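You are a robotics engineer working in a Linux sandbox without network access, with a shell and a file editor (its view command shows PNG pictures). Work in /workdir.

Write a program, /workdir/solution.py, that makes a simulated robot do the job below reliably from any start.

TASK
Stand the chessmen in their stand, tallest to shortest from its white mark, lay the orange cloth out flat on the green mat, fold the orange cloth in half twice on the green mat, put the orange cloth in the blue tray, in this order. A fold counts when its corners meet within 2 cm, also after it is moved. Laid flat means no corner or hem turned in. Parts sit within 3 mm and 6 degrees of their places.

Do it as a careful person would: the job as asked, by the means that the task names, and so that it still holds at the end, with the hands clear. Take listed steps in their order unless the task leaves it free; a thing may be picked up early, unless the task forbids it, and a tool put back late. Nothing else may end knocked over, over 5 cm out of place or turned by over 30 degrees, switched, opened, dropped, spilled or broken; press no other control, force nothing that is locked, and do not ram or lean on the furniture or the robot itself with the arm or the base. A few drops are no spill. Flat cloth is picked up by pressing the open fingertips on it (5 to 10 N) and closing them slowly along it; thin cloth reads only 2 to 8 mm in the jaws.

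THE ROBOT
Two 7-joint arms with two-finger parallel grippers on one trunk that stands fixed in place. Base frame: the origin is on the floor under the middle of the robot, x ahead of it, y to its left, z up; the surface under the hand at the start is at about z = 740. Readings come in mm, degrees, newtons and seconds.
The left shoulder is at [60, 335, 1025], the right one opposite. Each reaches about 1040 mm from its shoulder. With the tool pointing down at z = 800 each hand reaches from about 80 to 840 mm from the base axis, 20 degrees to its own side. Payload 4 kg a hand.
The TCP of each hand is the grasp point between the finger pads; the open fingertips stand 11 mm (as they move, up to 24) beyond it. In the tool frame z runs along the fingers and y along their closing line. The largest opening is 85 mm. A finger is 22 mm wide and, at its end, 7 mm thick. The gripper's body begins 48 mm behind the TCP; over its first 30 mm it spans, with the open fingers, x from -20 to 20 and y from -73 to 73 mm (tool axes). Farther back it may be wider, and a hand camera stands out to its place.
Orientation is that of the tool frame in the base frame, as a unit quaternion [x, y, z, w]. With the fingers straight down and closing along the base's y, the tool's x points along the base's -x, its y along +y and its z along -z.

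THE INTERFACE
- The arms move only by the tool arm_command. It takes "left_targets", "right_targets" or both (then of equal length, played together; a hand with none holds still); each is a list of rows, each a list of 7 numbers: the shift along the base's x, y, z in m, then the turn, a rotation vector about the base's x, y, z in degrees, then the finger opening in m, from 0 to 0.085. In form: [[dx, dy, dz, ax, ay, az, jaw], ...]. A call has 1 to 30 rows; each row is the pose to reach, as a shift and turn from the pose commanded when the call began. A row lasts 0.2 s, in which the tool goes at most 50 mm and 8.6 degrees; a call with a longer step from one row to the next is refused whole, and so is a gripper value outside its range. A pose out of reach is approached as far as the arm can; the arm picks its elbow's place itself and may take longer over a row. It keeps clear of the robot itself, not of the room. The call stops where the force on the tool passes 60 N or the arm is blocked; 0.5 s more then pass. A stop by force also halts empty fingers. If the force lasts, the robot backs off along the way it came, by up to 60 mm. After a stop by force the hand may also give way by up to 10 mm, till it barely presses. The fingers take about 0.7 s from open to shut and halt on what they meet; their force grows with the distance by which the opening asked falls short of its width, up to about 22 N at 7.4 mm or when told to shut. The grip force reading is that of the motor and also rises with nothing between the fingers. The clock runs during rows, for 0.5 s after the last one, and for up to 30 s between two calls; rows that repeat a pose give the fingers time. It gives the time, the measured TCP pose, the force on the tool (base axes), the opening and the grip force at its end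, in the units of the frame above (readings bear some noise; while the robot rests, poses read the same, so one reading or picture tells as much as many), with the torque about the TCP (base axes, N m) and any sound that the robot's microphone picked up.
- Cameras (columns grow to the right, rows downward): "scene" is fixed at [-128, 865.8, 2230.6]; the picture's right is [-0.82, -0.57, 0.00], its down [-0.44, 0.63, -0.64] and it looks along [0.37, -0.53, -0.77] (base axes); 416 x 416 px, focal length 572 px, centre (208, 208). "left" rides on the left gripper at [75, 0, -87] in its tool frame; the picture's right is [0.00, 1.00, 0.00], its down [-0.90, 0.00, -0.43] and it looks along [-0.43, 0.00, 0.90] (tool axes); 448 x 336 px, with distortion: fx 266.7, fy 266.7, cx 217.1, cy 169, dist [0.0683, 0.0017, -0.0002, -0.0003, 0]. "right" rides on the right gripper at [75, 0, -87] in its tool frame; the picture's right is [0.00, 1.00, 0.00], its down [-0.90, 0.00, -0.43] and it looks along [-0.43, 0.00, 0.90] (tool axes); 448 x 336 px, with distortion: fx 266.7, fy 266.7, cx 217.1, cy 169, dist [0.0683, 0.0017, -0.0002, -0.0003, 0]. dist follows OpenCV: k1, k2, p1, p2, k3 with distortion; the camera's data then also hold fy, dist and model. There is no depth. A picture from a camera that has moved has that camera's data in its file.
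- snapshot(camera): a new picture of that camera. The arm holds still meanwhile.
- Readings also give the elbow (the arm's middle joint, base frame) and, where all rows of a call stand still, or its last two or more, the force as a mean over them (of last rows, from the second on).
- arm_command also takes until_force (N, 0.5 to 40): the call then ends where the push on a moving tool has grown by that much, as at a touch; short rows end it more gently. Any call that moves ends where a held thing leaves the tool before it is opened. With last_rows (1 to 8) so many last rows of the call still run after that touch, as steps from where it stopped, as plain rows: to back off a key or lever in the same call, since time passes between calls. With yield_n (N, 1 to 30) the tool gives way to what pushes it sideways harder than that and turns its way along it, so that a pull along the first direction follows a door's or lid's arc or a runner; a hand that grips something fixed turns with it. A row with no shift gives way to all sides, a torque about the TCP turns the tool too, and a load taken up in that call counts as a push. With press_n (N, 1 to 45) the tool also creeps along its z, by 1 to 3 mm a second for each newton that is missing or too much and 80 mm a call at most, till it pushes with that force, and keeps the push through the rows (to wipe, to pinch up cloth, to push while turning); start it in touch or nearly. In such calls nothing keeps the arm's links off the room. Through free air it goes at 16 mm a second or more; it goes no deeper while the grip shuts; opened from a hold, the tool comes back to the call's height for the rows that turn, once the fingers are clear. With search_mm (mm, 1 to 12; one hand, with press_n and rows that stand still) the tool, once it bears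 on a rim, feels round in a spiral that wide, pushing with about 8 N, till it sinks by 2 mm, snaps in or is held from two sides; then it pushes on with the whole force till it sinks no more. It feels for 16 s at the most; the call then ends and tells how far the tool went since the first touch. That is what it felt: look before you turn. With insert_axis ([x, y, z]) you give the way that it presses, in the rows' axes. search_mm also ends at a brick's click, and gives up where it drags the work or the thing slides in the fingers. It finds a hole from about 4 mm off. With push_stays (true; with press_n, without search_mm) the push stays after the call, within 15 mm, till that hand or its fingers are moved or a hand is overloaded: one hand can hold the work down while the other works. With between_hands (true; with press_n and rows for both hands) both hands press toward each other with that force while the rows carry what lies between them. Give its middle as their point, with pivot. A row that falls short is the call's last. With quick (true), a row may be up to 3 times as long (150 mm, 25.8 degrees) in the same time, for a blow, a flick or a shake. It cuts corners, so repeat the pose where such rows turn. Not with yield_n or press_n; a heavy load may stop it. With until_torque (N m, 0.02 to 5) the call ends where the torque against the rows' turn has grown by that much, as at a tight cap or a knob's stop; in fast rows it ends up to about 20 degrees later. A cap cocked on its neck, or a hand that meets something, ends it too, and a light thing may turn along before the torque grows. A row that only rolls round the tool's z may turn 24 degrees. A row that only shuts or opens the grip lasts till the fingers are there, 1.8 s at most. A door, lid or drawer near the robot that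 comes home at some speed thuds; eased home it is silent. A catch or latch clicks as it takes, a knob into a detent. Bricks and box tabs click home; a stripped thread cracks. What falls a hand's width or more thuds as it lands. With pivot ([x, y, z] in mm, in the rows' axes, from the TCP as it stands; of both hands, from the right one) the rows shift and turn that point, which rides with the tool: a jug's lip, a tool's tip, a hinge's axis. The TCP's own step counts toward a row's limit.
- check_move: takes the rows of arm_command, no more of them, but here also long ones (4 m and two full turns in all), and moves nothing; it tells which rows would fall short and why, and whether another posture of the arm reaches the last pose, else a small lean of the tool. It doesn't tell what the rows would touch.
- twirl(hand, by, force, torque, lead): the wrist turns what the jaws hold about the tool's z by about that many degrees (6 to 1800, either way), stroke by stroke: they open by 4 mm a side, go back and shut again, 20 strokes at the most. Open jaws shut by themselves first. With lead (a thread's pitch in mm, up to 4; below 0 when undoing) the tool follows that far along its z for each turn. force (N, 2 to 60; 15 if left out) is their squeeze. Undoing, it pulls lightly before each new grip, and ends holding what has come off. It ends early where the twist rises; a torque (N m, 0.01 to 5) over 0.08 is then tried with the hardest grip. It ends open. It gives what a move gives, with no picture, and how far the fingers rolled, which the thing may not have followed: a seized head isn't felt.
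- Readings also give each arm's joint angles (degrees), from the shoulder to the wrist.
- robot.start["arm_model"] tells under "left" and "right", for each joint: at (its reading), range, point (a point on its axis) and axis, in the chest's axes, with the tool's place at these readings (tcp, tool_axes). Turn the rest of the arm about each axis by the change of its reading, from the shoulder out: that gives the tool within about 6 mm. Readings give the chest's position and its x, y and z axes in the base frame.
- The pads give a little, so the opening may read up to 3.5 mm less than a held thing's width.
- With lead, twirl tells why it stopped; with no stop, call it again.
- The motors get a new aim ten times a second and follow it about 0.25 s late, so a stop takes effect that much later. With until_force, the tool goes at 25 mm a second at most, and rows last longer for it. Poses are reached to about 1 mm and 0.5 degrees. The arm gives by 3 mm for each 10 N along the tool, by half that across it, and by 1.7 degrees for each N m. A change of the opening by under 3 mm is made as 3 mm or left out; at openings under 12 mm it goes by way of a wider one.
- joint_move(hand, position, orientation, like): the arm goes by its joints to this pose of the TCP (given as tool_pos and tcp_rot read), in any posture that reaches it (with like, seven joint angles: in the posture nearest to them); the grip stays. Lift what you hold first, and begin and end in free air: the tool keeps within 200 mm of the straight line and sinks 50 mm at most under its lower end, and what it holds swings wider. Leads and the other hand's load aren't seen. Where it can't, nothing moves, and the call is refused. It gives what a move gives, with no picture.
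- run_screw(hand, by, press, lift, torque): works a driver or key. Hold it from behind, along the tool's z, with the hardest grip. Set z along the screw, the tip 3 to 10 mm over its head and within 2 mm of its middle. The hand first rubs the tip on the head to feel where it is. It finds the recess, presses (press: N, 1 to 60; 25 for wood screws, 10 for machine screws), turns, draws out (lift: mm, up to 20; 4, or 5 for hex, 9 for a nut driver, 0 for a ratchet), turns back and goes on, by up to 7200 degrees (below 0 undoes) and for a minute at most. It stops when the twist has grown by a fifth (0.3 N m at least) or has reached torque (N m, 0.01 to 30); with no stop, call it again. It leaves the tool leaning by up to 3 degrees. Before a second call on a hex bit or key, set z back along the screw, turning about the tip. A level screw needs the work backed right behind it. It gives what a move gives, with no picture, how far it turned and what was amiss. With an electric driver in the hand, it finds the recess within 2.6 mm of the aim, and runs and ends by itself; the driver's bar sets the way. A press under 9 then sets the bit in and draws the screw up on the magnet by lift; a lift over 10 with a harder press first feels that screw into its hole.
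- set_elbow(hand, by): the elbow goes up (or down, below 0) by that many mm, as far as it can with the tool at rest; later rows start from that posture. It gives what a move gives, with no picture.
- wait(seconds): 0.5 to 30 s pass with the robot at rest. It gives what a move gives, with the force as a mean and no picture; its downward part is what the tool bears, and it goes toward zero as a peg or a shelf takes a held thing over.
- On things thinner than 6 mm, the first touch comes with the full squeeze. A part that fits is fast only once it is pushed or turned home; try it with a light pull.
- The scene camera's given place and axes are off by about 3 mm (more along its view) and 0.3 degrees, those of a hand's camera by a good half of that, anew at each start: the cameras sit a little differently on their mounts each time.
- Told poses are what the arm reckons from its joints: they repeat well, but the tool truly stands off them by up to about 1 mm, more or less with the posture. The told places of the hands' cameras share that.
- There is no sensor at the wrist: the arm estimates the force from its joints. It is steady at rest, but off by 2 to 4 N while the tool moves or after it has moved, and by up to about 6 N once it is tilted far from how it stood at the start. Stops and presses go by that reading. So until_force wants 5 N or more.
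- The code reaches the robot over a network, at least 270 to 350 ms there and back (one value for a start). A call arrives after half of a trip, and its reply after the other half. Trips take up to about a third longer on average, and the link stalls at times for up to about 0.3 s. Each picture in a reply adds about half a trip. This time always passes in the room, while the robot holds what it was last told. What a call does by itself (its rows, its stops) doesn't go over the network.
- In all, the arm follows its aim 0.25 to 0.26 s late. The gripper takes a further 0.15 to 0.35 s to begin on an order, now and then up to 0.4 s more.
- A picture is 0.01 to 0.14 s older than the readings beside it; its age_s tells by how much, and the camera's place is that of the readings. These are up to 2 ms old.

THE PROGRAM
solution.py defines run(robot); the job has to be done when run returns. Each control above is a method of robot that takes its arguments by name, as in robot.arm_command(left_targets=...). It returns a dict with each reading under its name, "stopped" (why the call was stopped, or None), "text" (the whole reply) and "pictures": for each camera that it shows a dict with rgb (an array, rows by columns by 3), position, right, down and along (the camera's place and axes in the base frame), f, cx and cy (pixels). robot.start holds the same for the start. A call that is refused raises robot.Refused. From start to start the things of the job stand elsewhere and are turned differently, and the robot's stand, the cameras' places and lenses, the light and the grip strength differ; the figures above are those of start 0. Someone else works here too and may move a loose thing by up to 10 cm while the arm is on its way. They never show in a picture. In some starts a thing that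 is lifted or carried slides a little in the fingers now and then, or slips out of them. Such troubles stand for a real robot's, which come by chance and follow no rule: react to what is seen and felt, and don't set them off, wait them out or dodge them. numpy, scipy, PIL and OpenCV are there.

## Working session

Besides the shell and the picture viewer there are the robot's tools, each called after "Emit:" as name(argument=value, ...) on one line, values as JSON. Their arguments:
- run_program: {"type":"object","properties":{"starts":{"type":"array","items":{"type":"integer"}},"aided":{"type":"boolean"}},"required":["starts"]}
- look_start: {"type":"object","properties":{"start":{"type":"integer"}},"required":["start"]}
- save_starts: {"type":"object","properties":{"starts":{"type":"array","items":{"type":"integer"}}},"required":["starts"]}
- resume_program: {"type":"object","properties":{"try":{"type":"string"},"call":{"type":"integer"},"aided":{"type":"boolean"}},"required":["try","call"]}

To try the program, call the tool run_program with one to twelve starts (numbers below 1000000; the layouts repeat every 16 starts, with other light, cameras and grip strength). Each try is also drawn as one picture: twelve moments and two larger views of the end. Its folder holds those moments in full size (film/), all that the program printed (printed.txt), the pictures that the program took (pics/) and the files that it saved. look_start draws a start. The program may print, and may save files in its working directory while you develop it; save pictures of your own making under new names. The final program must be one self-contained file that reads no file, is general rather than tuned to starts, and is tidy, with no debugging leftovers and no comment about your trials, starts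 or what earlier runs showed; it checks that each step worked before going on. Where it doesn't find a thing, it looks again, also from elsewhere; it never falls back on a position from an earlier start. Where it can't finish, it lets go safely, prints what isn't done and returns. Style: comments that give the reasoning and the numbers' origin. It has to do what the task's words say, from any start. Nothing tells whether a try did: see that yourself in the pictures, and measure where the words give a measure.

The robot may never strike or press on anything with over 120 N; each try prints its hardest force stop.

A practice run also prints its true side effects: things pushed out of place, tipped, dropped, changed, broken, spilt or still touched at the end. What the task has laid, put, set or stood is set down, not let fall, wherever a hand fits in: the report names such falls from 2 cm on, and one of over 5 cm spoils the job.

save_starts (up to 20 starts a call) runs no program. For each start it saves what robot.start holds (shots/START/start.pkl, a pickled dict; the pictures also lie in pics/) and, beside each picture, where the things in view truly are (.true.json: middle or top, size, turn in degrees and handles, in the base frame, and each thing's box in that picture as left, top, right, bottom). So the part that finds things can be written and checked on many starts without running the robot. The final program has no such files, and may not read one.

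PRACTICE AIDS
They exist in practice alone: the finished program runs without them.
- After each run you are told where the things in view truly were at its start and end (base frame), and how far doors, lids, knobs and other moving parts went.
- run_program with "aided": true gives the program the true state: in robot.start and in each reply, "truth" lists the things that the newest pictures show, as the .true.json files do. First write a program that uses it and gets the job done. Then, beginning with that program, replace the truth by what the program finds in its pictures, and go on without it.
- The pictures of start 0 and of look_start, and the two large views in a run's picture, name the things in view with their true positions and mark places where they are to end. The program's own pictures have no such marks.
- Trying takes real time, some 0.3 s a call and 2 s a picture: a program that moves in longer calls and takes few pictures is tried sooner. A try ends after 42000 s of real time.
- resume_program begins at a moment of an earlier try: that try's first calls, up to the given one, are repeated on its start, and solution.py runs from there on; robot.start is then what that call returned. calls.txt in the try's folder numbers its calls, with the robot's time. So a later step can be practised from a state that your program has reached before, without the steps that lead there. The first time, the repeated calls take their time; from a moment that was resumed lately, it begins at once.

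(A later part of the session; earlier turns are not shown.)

View /workdir/dev/v.png

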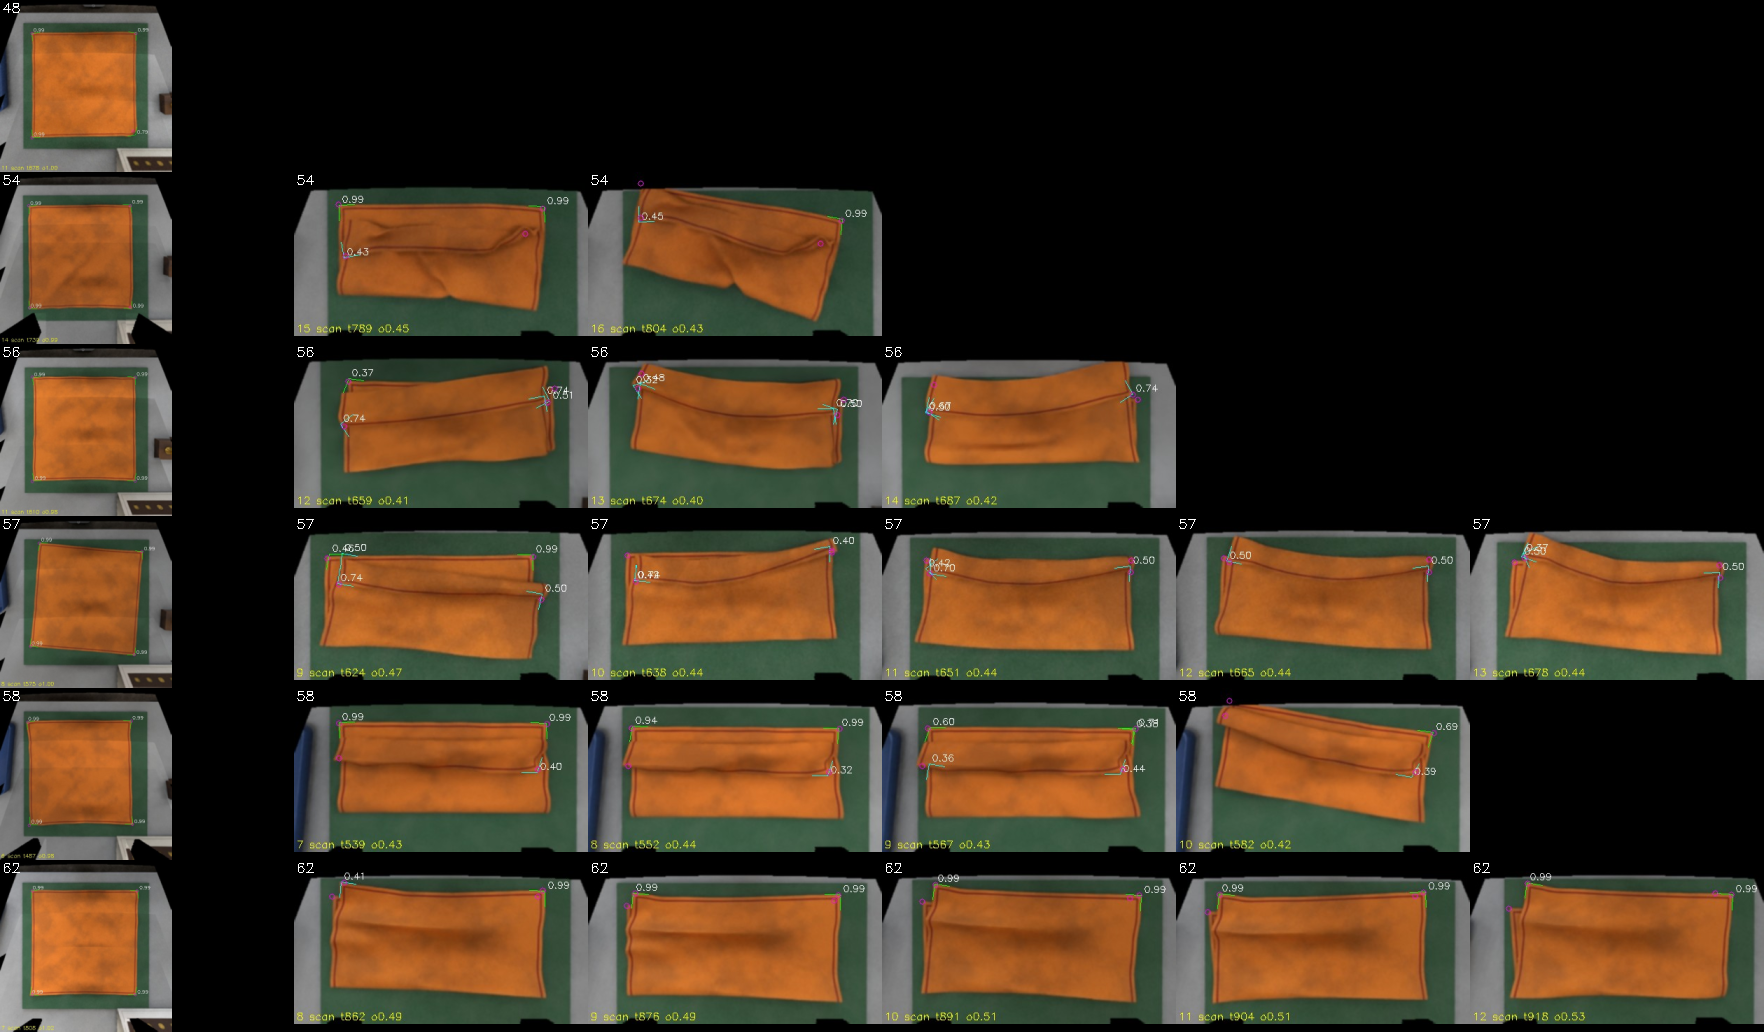

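```bash
cd /workdir; ls; ls dev dev/parts; wc -l dev/parts/*; cat dev/mk.sh
```

```text
dev
pics
runs
shots
solution.py
start0
dev:
c1.py
c2.py
fl.sh
fm.py
fo.sh
k2.py
kin.py
kites.py
last.sh
lg.sh
lib.py
m_left.png
m_right.png
m_scene.png
maps.sh
mk.sh
mont.py
o1.py
o2.py
o3.py
o4.py
o5.py
old_60_b.py
old_85_fold_b.py
old_fold.py
old_sight.py
old_spread_kite.py
old_spread_tri.py
parts
seq.py
t1.py
t10.py
t2.py
t3.py
t4.py
t5.py
t6.py
t7.py
t8.py
t9.py
tile.py
truth.py
undef.py
v.png
v2.png

dev/parts:
10_motion.py
20_camera.py
25_room.py
30_chess_sight.py
40_station.py
50_chess.py
60_cloth_sight.py
70_cloth_moves.py
80_spread.py
85_fold.py
base0.py
dbg.py
dbg2.py
e1.py
e2.py
e3.py
e4.py
e5.py
e6.py
e6a.py
e7.py
e8.py
exp1.py
run.py
   198 dev/parts/10_motion.py
   172 dev/parts/20_camera.py
    75 dev/parts/25_room.py
   280 dev/parts/30_chess_sight.py
    82 dev/parts/40_station.py
   330 dev/parts/50_chess.py
   203 dev/parts/60_cloth_sight.py
   238 dev/parts/70_cloth_moves.py
   191 dev/parts/80_spread.py
   175 dev/parts/85_fold.py
   166 dev/parts/base0.py
    16 dev/parts/dbg.py
    52 dev/parts/dbg2.py
    21 dev/parts/e1.py
    14 dev/parts/e2.py
    28 dev/parts/e3.py
    20 dev/parts/e4.py
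     5 dev/parts/e5.py
     4 dev/parts/e6.py
    32 dev/parts/e6a.py
    16 dev/parts/e7.py
    14 dev/parts/e8.py
     8 dev/parts/exp1.py
    26 dev/parts/run.py
  2366 total
#!/bin/bash
cd /workdir/dev/parts; cat [0-9][0-9]_*.py dbg2.py ${1:-run.py} > /workdir/solution.py; python3 -c "import ast;ast.parse(open('/workdir/solution.py').read())"
```

```bash
cd /workdir; cat dev/parts/70_cloth_moves.py
```

```text
# ---- Handling the cloth

TRAY_SIZE, TRAY_RIM = 200.0, TABLE + 25.0


def hand_points(pose):
    """Points on a hand's gripper, wrist and camera, for the other hand to keep clear of."""
    half, tip = pose.jaw / 2, tip_length(pose.jaw)
    rings = [(11, half + 8, tip), (20, half + 45, tip - 60), (38, 73, tip - 100), (50, 50, tip - 130), (50, 50, tip - 220)]
    points = [(x * u, y * v, z) for x, y, z in rings for u in (-1, 0, 1) for v in (-1, 0, 1)]
    points += [(x, y, z) for x in (60, 100) for y in (-35, 0, 35) for z in (-70, -130)]
    return pose.p + np.array(points) @ pose.axes.T


class ClothWork:
    """The looks and moves that the three cloth steps share."""
    PINCH_JAW = 50.0
    SWEEP_JAW, SWEEP_GAIN = 45.0, 0.6
    ANY_WAY = {turn: abs(turn) / 90.0 for turn in range(-165, 181, 15)}
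    HOVER = 95.0                            # fingertips over the mat: clear of a heap and of the chessmen

    def __init__(self, station, fixed):
        self.at, self.fixed = station, fixed            # fixed: points of the stand, the chessmen and the leaflet
        self.tray, self.farthest = None, 0.0            # farthest: the largest x at which cloth has lain

    # -- Looking

    def scan(self, hand, low, high):
        """Maps that part of the table in strips, each seen from near enough for the stripe to show."""
        low, high, pictures = np.array(low), np.array(high), []
        counts = np.ceil((high - low) / (155.0, 430.0))
        xs, ys = [a + (b - a) * (np.arange(count) + 0.5) / count for a, b, count in zip(low, high, counts)]
        now = self.at.pose(hand)
        if now.tips[2] < MAT_TOP + self.HOVER:
            self.go({hand: [in_reach(hand, now.with_tips(now.tips[:2], MAT_TOP + self.HOVER))]})
        for x in sorted(xs, key=lambda x: x * np.sign(xs.mean() - now.p[0])):
            for y in ys:
                pose = Pose((x + 10.0, y, MAT_TOP + 200.0), np.clip(0.0, *yaw_range(hand, (x, y))))
                while strain(hand, pose) > 0 and pose.p[0] > x - 90.0:       # the view reaches on between the fingers
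                    pose = pose.but(by=(-10.0, 0.0, 0.0))
                self.go({hand: [in_reach(hand, pose)]}, rest=1)
                pictures.append(self.at.look(hand))
        cloth = ClothMap(pictures, low - 40.0, high + 40.0)
        MAP(self, cloth, "scan", pictures)
        if cloth.openness < 0.05:
            raise LookAgain("the cloth isn't there")
        self.farthest = max(self.farthest, cloth.points[:, 0].max())
        return cloth

    def find_cloth(self, turn):
        """Finds the cloth and the tray in wide views, and maps the cloth from close by."""
        self.at.go_home("left")
        pictures = self.at.survey("right", turn)
        self.tray = find_flat(pictures, blue, TRAY_RIM - 5.0, TRAY_SIZE) or self.tray
        grid = Grid(*WORK_AREA, 6.0)
        found = grid.xy[largest(grid.mean(pictures, orange, MAT_TOP + 10.0) > 0.4)]
        if len(found) * grid.step ** 2 < 0.1 * CLOTH_SIDE ** 2:
            raise LookAgain("the cloth isn't in view")
        return self.scan("right", found.min(axis=0) - 15.0, found.max(axis=0) + 15.0)

    def scan_mat(self):
        """Maps the mat. The hand on its side reaches farthest over it."""
        middle = self.at.mat.middle
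        hand = "left" if middle[1] > 0 else "right"
        self.at.go_home(OTHER[hand])
        cloth = self.scan(hand, middle - 205.0, middle + 205.0)
        if cloth.cut_off:
            raise LookAgain("the cloth isn't all on the mat")
        return cloth

    # -- Moving

    def go(self, ways, **options):
        stopped = self.at.follow(ways, **options)
        STATE(self, "go", *ways)
        if stopped:
            raise LookAgain(stopped)

    def carry(self, ways, **options):
        """Moves hands that hold the cloth. So light a thing can leave the fingers without a stop."""
        self.go(ways, **options)
        if not all(self.holds(hand) for hand in ways):
            raise LookAgain("the cloth isn't in the fingers")

    def obstacles(self, other):
        points = [self.fixed, hand_points(other)]
        if self.tray is not None:
            rim = np.linspace(-0.5, 0.5, 15) * TRAY_SIZE
            points.append(self.tray.out([point for a in rim for b in rim[[0, -1]]
                                         for point in ((a, b, TRAY_RIM), (b, a, TRAY_RIM))]))
        # Beyond the cloth and the mat, the room isn't known to be free.
        limit = max(self.farthest, self.at.mat.middle[0] + MAT_SIZE) + 5.0
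        points.append(np.moveaxis(np.mgrid[limit:limit + 1, -700:700:30, TABLE:TABLE + 200:30], 0, -1).reshape(-1, 3))
        return np.concatenate(points)

    def is_free(self, xy):
        """Whether the table is known to be bare around that place."""
        points = self.obstacles(self.at.home("left"))
        return self.at.mat.within(xy)[0] > -MAT_SIZE / 2 - 20.0 and np.linalg.norm(points[:, :2] - xy, axis=1).min() > 35.0

    def plan_touch(self, hand, xy, camera_way, jaw, turns, other=None, lean=(0.0, 0.0)):
        """A pose with both fingertips on that place, the camera about that way, and how awkward it is.
        turns: {degrees by which the hand may be turned from that: what that costs}."""
        low, high = yaw_range(hand, xy)
        obstacles, plans = self.obstacles(other or self.at.pose(OTHER[hand])), [(None, math.inf)]
        obstacles = obstacles[np.linalg.norm(obstacles[:, :2] - xy, axis=1) < 260.0]
        for turn, cost in turns.items():
            yaw = low + (heading(camera_way) - 180.0 + turn - low) % 360.0
            if yaw <= high and cost < min(cost for _, cost in plans):
                pose = Pose((0, 0, 0), yaw, lean, jaw).with_tips(xy, self.at.ground(xy))
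                pose = in_reach(hand, pose, True, 35)
                tight = 10.0 - min(clearance(pose, obstacles), clearance(pose.but(by=UP * 60.0), obstacles))
                plans.append((pose, cost + norm(pose.lean) / 10.0 + max(strain(hand, pose), 0.0) + max(tight, 0.0)))
        return min(plans, key=lambda plan: plan[1])

    def plan_hem_hold(self, hand, place, inward, camera_way, lean, other):
        """As plan_touch, for a ridge along the hem: one finger stands 10 mm outside it, the other 40 mm inside."""
        along = across(inward) * np.sign(across(inward) @ camera_way)
        pose, cost = self.plan_touch(hand, place + inward * 15.0, along, self.PINCH_JAW, {0: 0.0}, other, -along * lean)
        outer, inner = self.at.ground(place + np.outer((-14.0, 44.0), inward))
        return pose, cost + (1.0 if outer < inner else 6.0 if outer > inner else 0.0)     # the mat's edge is a step

    def hover(self, poses):
        ways = {}
        for hand, pose in poses.items():
            now = self.at.pose(hand)
            ways[hand] = [in_reach(hand, now.with_tips(now.tips[:2], max(now.tips[2], MAT_TOP + self.HOVER))),
                          in_reach(hand, pose.with_tips(pose.tips[:2], MAT_TOP + self.HOVER))]
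        self.go(ways, rest=1)

    def press(self, poses, force):
        """Sets the fingertips on the cloth."""
        self.go({hand: [pose.but(by=UP * 2.5)] for hand, pose in poses.items()}, step=18.0)
        self.at.shift({hand: [(0, 0, 0, pose.jaw)] * 3 for hand, pose in poses.items()}, press_n=force)
        STATE(self, "press", *poses)

    def pinch(self, poses, inward=None):
        """Shuts the pressed fingers step by step, which gathers a ridge of the top layer, and lifts that a little.
        The last step is long, as the jaws reopen for one under 12 mm. Quite flat cloth may not buckle the first time,
        and a single layer (1 mm) in the jaws is a mere tip, which won't bear the cloth.
        With inward, the hands go that way meanwhile, so that the inner fingers don't draw the cloth out of place."""
        for _ in range(3):
            self.press(poses, 7.0)
            if inward is None:
                self.at.shift({hand: [(0, 0, 0, jaw) for jaw in (40.0, 28.0, 14.0, 0.0, 0.0, 0.0)] for hand in poses},
                              press_n=7.0)
            else:
                first, jaws = self.SWEEP_JAW, [*np.arange(self.SWEEP_JAW - 3.0, 11.0, -3.0), *[0.0] * 5]
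                self.at.shift({hand: [(*inward * (first - jaw) * self.SWEEP_GAIN, tip_length(jaw) - tip_length(first), jaw)
                                      for jaw in jaws] for hand in poses})
            STATE(self, "pinch", *poses)
            ahead = np.zeros(2) if inward is None else inward * 0.6
            self.at.shift({hand: [(*ahead * z, z, 0.0) for z in (3.0, 3.0, 8.0, 16.0, 28.0)] for hand in poses})
            STATE(self, "lifted", *poses)
            poses = {hand: pose for hand, pose in poses.items() if self.at.width(hand) < 1.4}
            if not poses:
                return
            LOG("MISSED", list(poses))
            self.go({hand: [pose.but(by=UP * 30.0)] for hand, pose in poses.items()}, rest=3)
        raise LookAgain("the fingers took no cloth")

    def holds(self, hand):
        return self.at.jaw[hand] == 0.0 and self.at.width(hand) > 1.0

    def rise(self, *hands):
        poses = {hand: self.at.pose(hand) for hand in hands}
        self.go({hand: [in_reach(hand, pose.with_tips(pose.tips[:2], max(pose.tips[2], MAT_TOP + self.HOVER)))]
                 for hand, pose in poses.items()})

    def slide(self, hand, place, shift=np.zeros(2)):
        """Presses the top layer down there and draws it along: the pads grip it better than what lies under it.
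        The hand turns as little as there is room for."""
        pose, cost = self.plan_touch(hand, place, toward(self.at.pose(hand).yaw + 180.0), 14.0, self.ANY_WAY)
        LOG("slide", hand, place, shift, cost)
        if cost > 15.0:
            raise LookAgain("there is no room for the hand")
        self.hover({hand: pose})
        self.press({hand: pose}, 4.0)
        count = max(math.ceil(norm(shift) / 5.0), 1)
        self.at.shift({hand: [(*shift * min(row / count, 1.0), 0.0, 14.0) for row in range(1, count + 3)]}, press_n=4.0)
        STATE(self, "drawn", hand)
        self.rise(hand)

    def let_go(self, way, on=45.0):
        """Opens the hands while they go on that way: the ridges fall forward and unfold, clear of the rear fingers."""
        hands = [hand for hand in HANDS if self.at.jaw[hand] == 0.0]
        self.at.shift({hand: [(*way * 20.0, 0.0, 45.0)] * 2 + [(*way * on, z, 45.0) for z in (10.0, 30.0, 60.0, 90.0)]
                       for hand in hands})
        STATE(self, "let go", *hands)

    def carrying(self, hand, xy, height, yaw, lean=(0.0, 0.0)):
        """The shut hand with its fingertips so high over the mat."""
        pose = Pose((0, 0, 0), np.clip(yaw, *yaw_range(hand, xy)), lean, 0.0)
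        return in_reach(hand, pose.with_tips(xy, MAT_TOP + height))

    def put_down(self):
        """Lays on the mat what a hand still holds, and lets go."""
        for hand in HANDS:
            if self.holds(hand):
                now, xy = self.at.pose(hand), self.at.mat.out((60.0, 60.0 * SIDE[hand]))
                if now.tips[2] > MAT_TOP + 50.0:
                    self.at.move(hand, self.carrying(hand, xy, 30.0, now.yaw))
            self.at.shift({hand: [(0, 0, 0, self.PINCH_JAW)] * 3})
            self.at.go_home(hand)


class Curtain:
    """The cloth between both hands. turn is the way from the right hand to the left one; both lean outward."""

    def __init__(self, work, lean):
        self.work, self.at, self.lean = work, work.at, lean
        self.middle, self.span, self.turn = self.measure()
        # The ridges in the fingers are to run along the line between the hands.
        self.twists = {hand: 180.0 * round((self.at.pose(hand).yaw - self.turn) / 180.0) for hand in HANDS}

    def measure(self):
        left, right = (self.at.pose(hand).tips[:2] for hand in HANDS)
        return (left + right) / 2, norm(left - right), 90.0 + wrap(heading(left - right) - 90.0)

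    def ways(self, stations):
        """stations: (middle, height of the fingertips, turn)"""
        return {hand: [self.work.carrying(hand, middle + SIDE[hand] * toward(turn) * self.span / 2, height,
                                          turn + self.twists[hand], SIDE[hand] * toward(turn) * self.lean)
                       for middle, height, turn in stations] for hand in HANDS}

    def carry(self, stations, **options):
        self.work.carry(self.ways(stations), **options)

    def hang(self, middle, turn, widest):
        """Lifts the cloth clear of the mat before it goes far, and moves the hands apart till it is taut."""
        self.carry([(self.middle + (middle - self.middle) * part, height, self.turn + (turn - self.turn) * part)
                    for part, height in ((0.0, 90.0), (0.15, 200.0), (0.6, CLOTH_SIDE), (1.0, CLOTH_SIDE))], rest=2)
        self.span = max(widest, self.span + 4.0)
        taut = self.at.follow(self.ways([(middle, CLOTH_SIDE, turn)]), step=2.5, until_force=6.0)
        STATE(self.work, "taut", *HANDS)
        self.span = self.measure()[1] - (3.0 if taut else 0.0)
```

```bash
cd /workdir; cat dev/parts/85_fold.py
```

```text
# ---- Steps 3 and 4: the folds, and the way into the tray

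class Folding:
    """Folds the far hem onto the near one, then the right edge onto the left one, so that all four corners lie at
    the near left. A pinch takes the top layer only: each corner is set right while it lies on top."""
    GATHERED = 47.0                         # from an edge to the inner finger; the outer one just stands on the edge
    UNFOLDS = 57.0                          # how far beyond the fingertips that edge comes to lie, at the most
    MET = 12.0                              # of the 20 mm allowed, the rest is for heights and for what a look misses

    def __init__(self, work):
        self.work, self.at = work, work.at

    def look_at(self, frame):
        self.at.go_home("left")
        cloth = self.work.scan("right", frame.middle - (80.0, 170.0), frame.middle + (74.0, 170.0))
        if cloth.cut_off:
            raise LookAgain("the cloth isn't where it was folded")
        return Folded(cloth, frame.turn)

    def align(self, folded, goals, within=60.0):
        """Draws the top layer's corners onto those goals, the corners under them. Gives the last look."""
        for tolerance in (5.0, 5.0, 7.0, 9.0, self.MET):
            tops = [folded.cloth.top_corner(goal, within) for goal in goals]
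            for goal, top in zip(goals, tops):
                outer = folded.cloth.outermost(goal.inward)
                if norm(outer - top) > 9.0:                 # a lower corner sticks out: that is where they are now
                    goal.tip = outer + goal.inward * 2.0
            goal, top = max(zip(goals, tops), key=lambda pair: norm(pair[0].tip - pair[1]))
            gap = goal.tip - top
            LOG("ALIGN", tops, [goal.tip for goal in goals], norm(gap))
            if norm(gap) < tolerance:
                return folded
            if tolerance < self.MET:
                self.work.slide("right", top + goal.inward * 32.0, gap + unit(gap) * 1.5)       # it springs back a little
                folded = self.look_at(folded.frame)
        raise LookAgain("the corners don't meet")

    def plan_edge(self, hand, place, way, camera_way, lean=0.0, other=None, gathered=GATHERED):
        """The pose to gather an edge from at that place; the hand leans toward its camera."""
        work = self.work
        return work.plan_touch(hand, place + way * (gathered - work.SWEEP_JAW / 2), camera_way, work.SWEEP_JAW,
                               {0: 0.0}, other, camera_way * lean)

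    def turn_over(self, poses, holds, goals, under):
        """Carries an edge over in an arc, its points holds onto goals. under: the height of what lies there."""
        work, way = self.work, unit(sum(goals.values()) - sum(holds.values()))
        if None in poses.values():
            raise LookAgain("there is no room to fold")
        work.hover(poses)
        work.pinch(poses, way)
        self.T("PINCHED")  # DEBUG
        ways = {}
        for hand, pose in poses.items():
            start, end = self.at.pose(hand).tips[:2], goals[hand] - way * self.UNFOLDS
            top = norm(goals[hand] - holds[hand]) / 2 - self.GATHERED
            ways[hand] = [in_reach(hand, pose.but(jaw=0.0).with_tips(start + (end - start) * part, MAT_TOP + under + height))
                          for part, height in ((0.3, top), (0.6, top), (0.93, 25.0), (1.0, 5.0))]
        work.carry(ways, step=25.0, rest=1)
        self.T("OVER")  # DEBUG
        work.let_go(way)
        self.T("LET GO")  # DEBUG

    def T(self, tag):  # DEBUG
        hand = min(HANDS, key=lambda hand: self.at.pose(hand).p[2])  # DEBUG
        self.at.shoot(hand); LOG(tag, self.at.width("left"), self.at.width("right"), TC(self.at))  # DEBUG

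    def once(self, flat):
        far, near = dict(zip(HANDS, flat.tips[::3])), dict(zip(HANDS, flat.tips[1:3]))
        way = unit(sum(near.values()) - sum(far.values()))
        holds, goals = ({hand: ends[hand] + unit(ends[OTHER[hand]] - ends[hand]) * Outline.HOLD for hand in HANDS}
                        for ends in (far, near))
        poses = {hand: self.plan_edge(hand, holds[hand], way, across(way) * SIDE[hand], 0.0, self.at.home(OTHER[hand]))[0]
                 for hand in HANDS}
        self.turn_over(poses, holds, goals, 2.0)
        for hand in HANDS:                  # the pinched corners are still curled
            self.work.slide(hand, goals[hand] - way * 25.0)
        half = self.look_at(Frame(sum(near.values()) / 2 - way * CLOTH_SIDE / 4, heading(-way)))
        half = self.align(half, flat.corners[1:3])
        if not half.is_plain((CLOTH_SIDE / 2, CLOTH_SIDE)):
            raise LookAgain("the first fold isn't neat")
        return half

    def turn_side(self, half, stack):
        """Both hands take the right edge: one at the top layer's corner, one at the crease. They stand so near to
        each other that their cameras point apart, and one leans away."""
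        work, plans = self.work, []
        u = toward(half.frame.turn)
        way = across(u)
        holds = [half.cloth.top_corner(half.corner(-1, -1), 40.0) + u * 22.0, half.corner(1, -1).tip - u * 10.0 + way]
        goals = [stack.tip + u * 18.0, stack.tip + u * (18.0 + (holds[1] - holds[0]) @ u)]
        for hands in (HANDS, HANDS[::-1]):
            poses, cost = {}, 0.0
            for hand, hold, goal, camera_way, lean in zip(hands, holds, goals, (-u, u), (0.0, 12.0)):
                poses[hand], awkward = self.plan_edge(hand, hold, way, camera_way, lean, poses.get(hands[0]) or self.at.home(hands[1]))
                cost += awkward + (poses[hand] is not None and max(strain(hand, poses[hand].with_tips(goal, MAT_TOP + 60.0)) + 50.0, 0.0) / 10.0)
            plans.append((cost, poses, dict(zip(hands, holds)), dict(zip(hands, goals))))
        LOG("fold 2", [plan[0] for plan in plans], holds, goals)
        cost, poses, holds, goals = min(plans, key=lambda plan: plan[0])
        if cost > 30.0:
            raise LookAgain("there is no room for the second fold")
        # The hands turn while they are still apart, each on its own side.
        self.at.go_home(*HANDS)
        work.go({hand: [in_reach(hand, pose.but(by=(0.0, 150.0 * SIDE[hand], 170.0)))] for hand, pose in poses.items()})
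        self.turn_over(poses, holds, goals, 5.0)
        work.go({hand: [in_reach(hand, self.at.pose(hand).but(by=(0.0, 120.0 * SIDE[hand], 80.0)))] for hand in HANDS})
        self.at.go_home("left")

    def open_flap(self, packet, stack):
        """Turns the top layer's corner over onto the stack. A flap too short to pinch springs open when the shut
        fingers brush it, just high enough to pass over four flat layers."""
        work, goal = self.work, stack.inside(11.0)
        strays = [corner for corner in packet.cloth.corners() if corner.score > 0.4 and norm(corner.tip - stack.tip) > 45.0
                  and corner.inward @ unit(stack.tip - corner.tip) > 0.5]
        tip = strays[0].inside(5.0) if strays else stack.inside(28.0) + stack.hems[1] * 95.0
        way = unit(goal - tip)
        LOG("flap", tip, len(strays), norm(goal - tip))
        if norm(goal - tip) > 125.0:
            pose, _ = min((self.plan_edge("right", tip, way, across(way) * side) for side in (1, -1)), key=lambda plan: plan[1])
            self.turn_over({"right": pose}, {"right": tip}, {"right": goal + stack.hems[1] * 12.0}, 9.0)
        else:
            pose, _ = work.plan_touch("right", tip - way * 22.0, across(way), 0.0, {0: 0.0, 180: 0.5})
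            work.hover({"right": pose})
            work.go({"right": [pose.with_tips(xy, MAT_TOP + 9.0) for xy in (tip - way * 22.0, goal)]}, step=12.0)
            work.rise("right")

    def twice(self, half):
        """The lower layer's corner isn't held, so it may stay behind as a flap."""
        stack = half.corner(-1, 1)
        stack.tip = (stack.tip + half.cloth.top_corner(stack, 40.0)) / 2
        frame = Frame(half.frame.out((0.0, CLOTH_SIDE / 4)), half.frame.turn)
        self.turn_side(half, stack)
        for _ in range(3):
            self.work.slide("right", stack.inside(28.0))
            packet = self.look_at(frame)
            if packet.is_plain(CLOTH_SIDE / 2):
                return self.align(packet, [stack])
            self.open_flap(self.align(packet, [stack], 40.0), stack)
        raise LookAgain("the second fold isn't neat")

    def find_tray(self):
        for turn in range(3):
            near = [(*self.work.tray.middle + (-40.0, 0.0), 0.0)] if self.work.tray and not turn else None
            tray = find_flat(self.at.survey("right", turn, near), blue, TRAY_RIM - 5.0, TRAY_SIZE)
            if tray is not None:
                self.work.tray = tray
                return tray
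        raise GiveUp("the blue tray isn't in view")

    def pack(self, packet):
        """Draws the cloth by its last crease over the table and the tray's rim. Lifted, it would hang open."""
        work, tray = self.work, self.find_tray()
        inward = across(toward(packet.frame.turn))
        crease = (packet.corner(-1, -1).tip + packet.corner(1, -1).tip) / 2
        pose, cost = self.plan_edge("right", crease, inward, across(inward), gathered=33.0)
        LOG("tray", tray.middle, tray.turn, cost)
        work.hover({"right": pose})
        work.pinch({"right": pose}, inward)
        self.T("PINCHED3")  # DEBUG
        yaw = pose.yaw + tray.turn - packet.frame.turn
        work.carry({"right": [work.carrying("right", tray.out((0.0, y)), 46.0, yaw) for y in (170.0, 50.0)]}, step=20.0)
        self.T("OVER3")  # DEBUG
        # With the inner layers in the jaws too, the crease lies farther beyond the fingertips and the rest is shorter.
        end = -48.0 if self.at.width("right") > 4.3 else -64.0
        work.carry({"right": [work.carrying("right", tray.out((0.0, y)), height, yaw)
                              for y, height in ((0.0, 38.0), (end + 14.0, 20.0), (end, 6.0))]}, step=15.0)
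        self.T("DOWN3")  # DEBUG
        self.at.shift({"right": [(0.0, 0.0, z, 26.0) for z in (0.0, 0.0, 0.0, 10.0, 30.0, 60.0, 90.0)]})
        # The hold was on the top layer, which has thus come ahead of the others.
        packet = self.look_at(tray)
        packet = self.align(packet, [packet.corner(-1, 1)])
        LOG("IN TRAY", np.abs(tray.within(packet.cloth.points)).max(axis=0))
        if not packet.is_plain(CLOTH_SIDE / 2) or np.abs(tray.within(packet.cloth.points)).max() > TRAY_SIZE / 2 + 4.0:
            raise LookAgain("the cloth doesn't lie folded in the tray")
```

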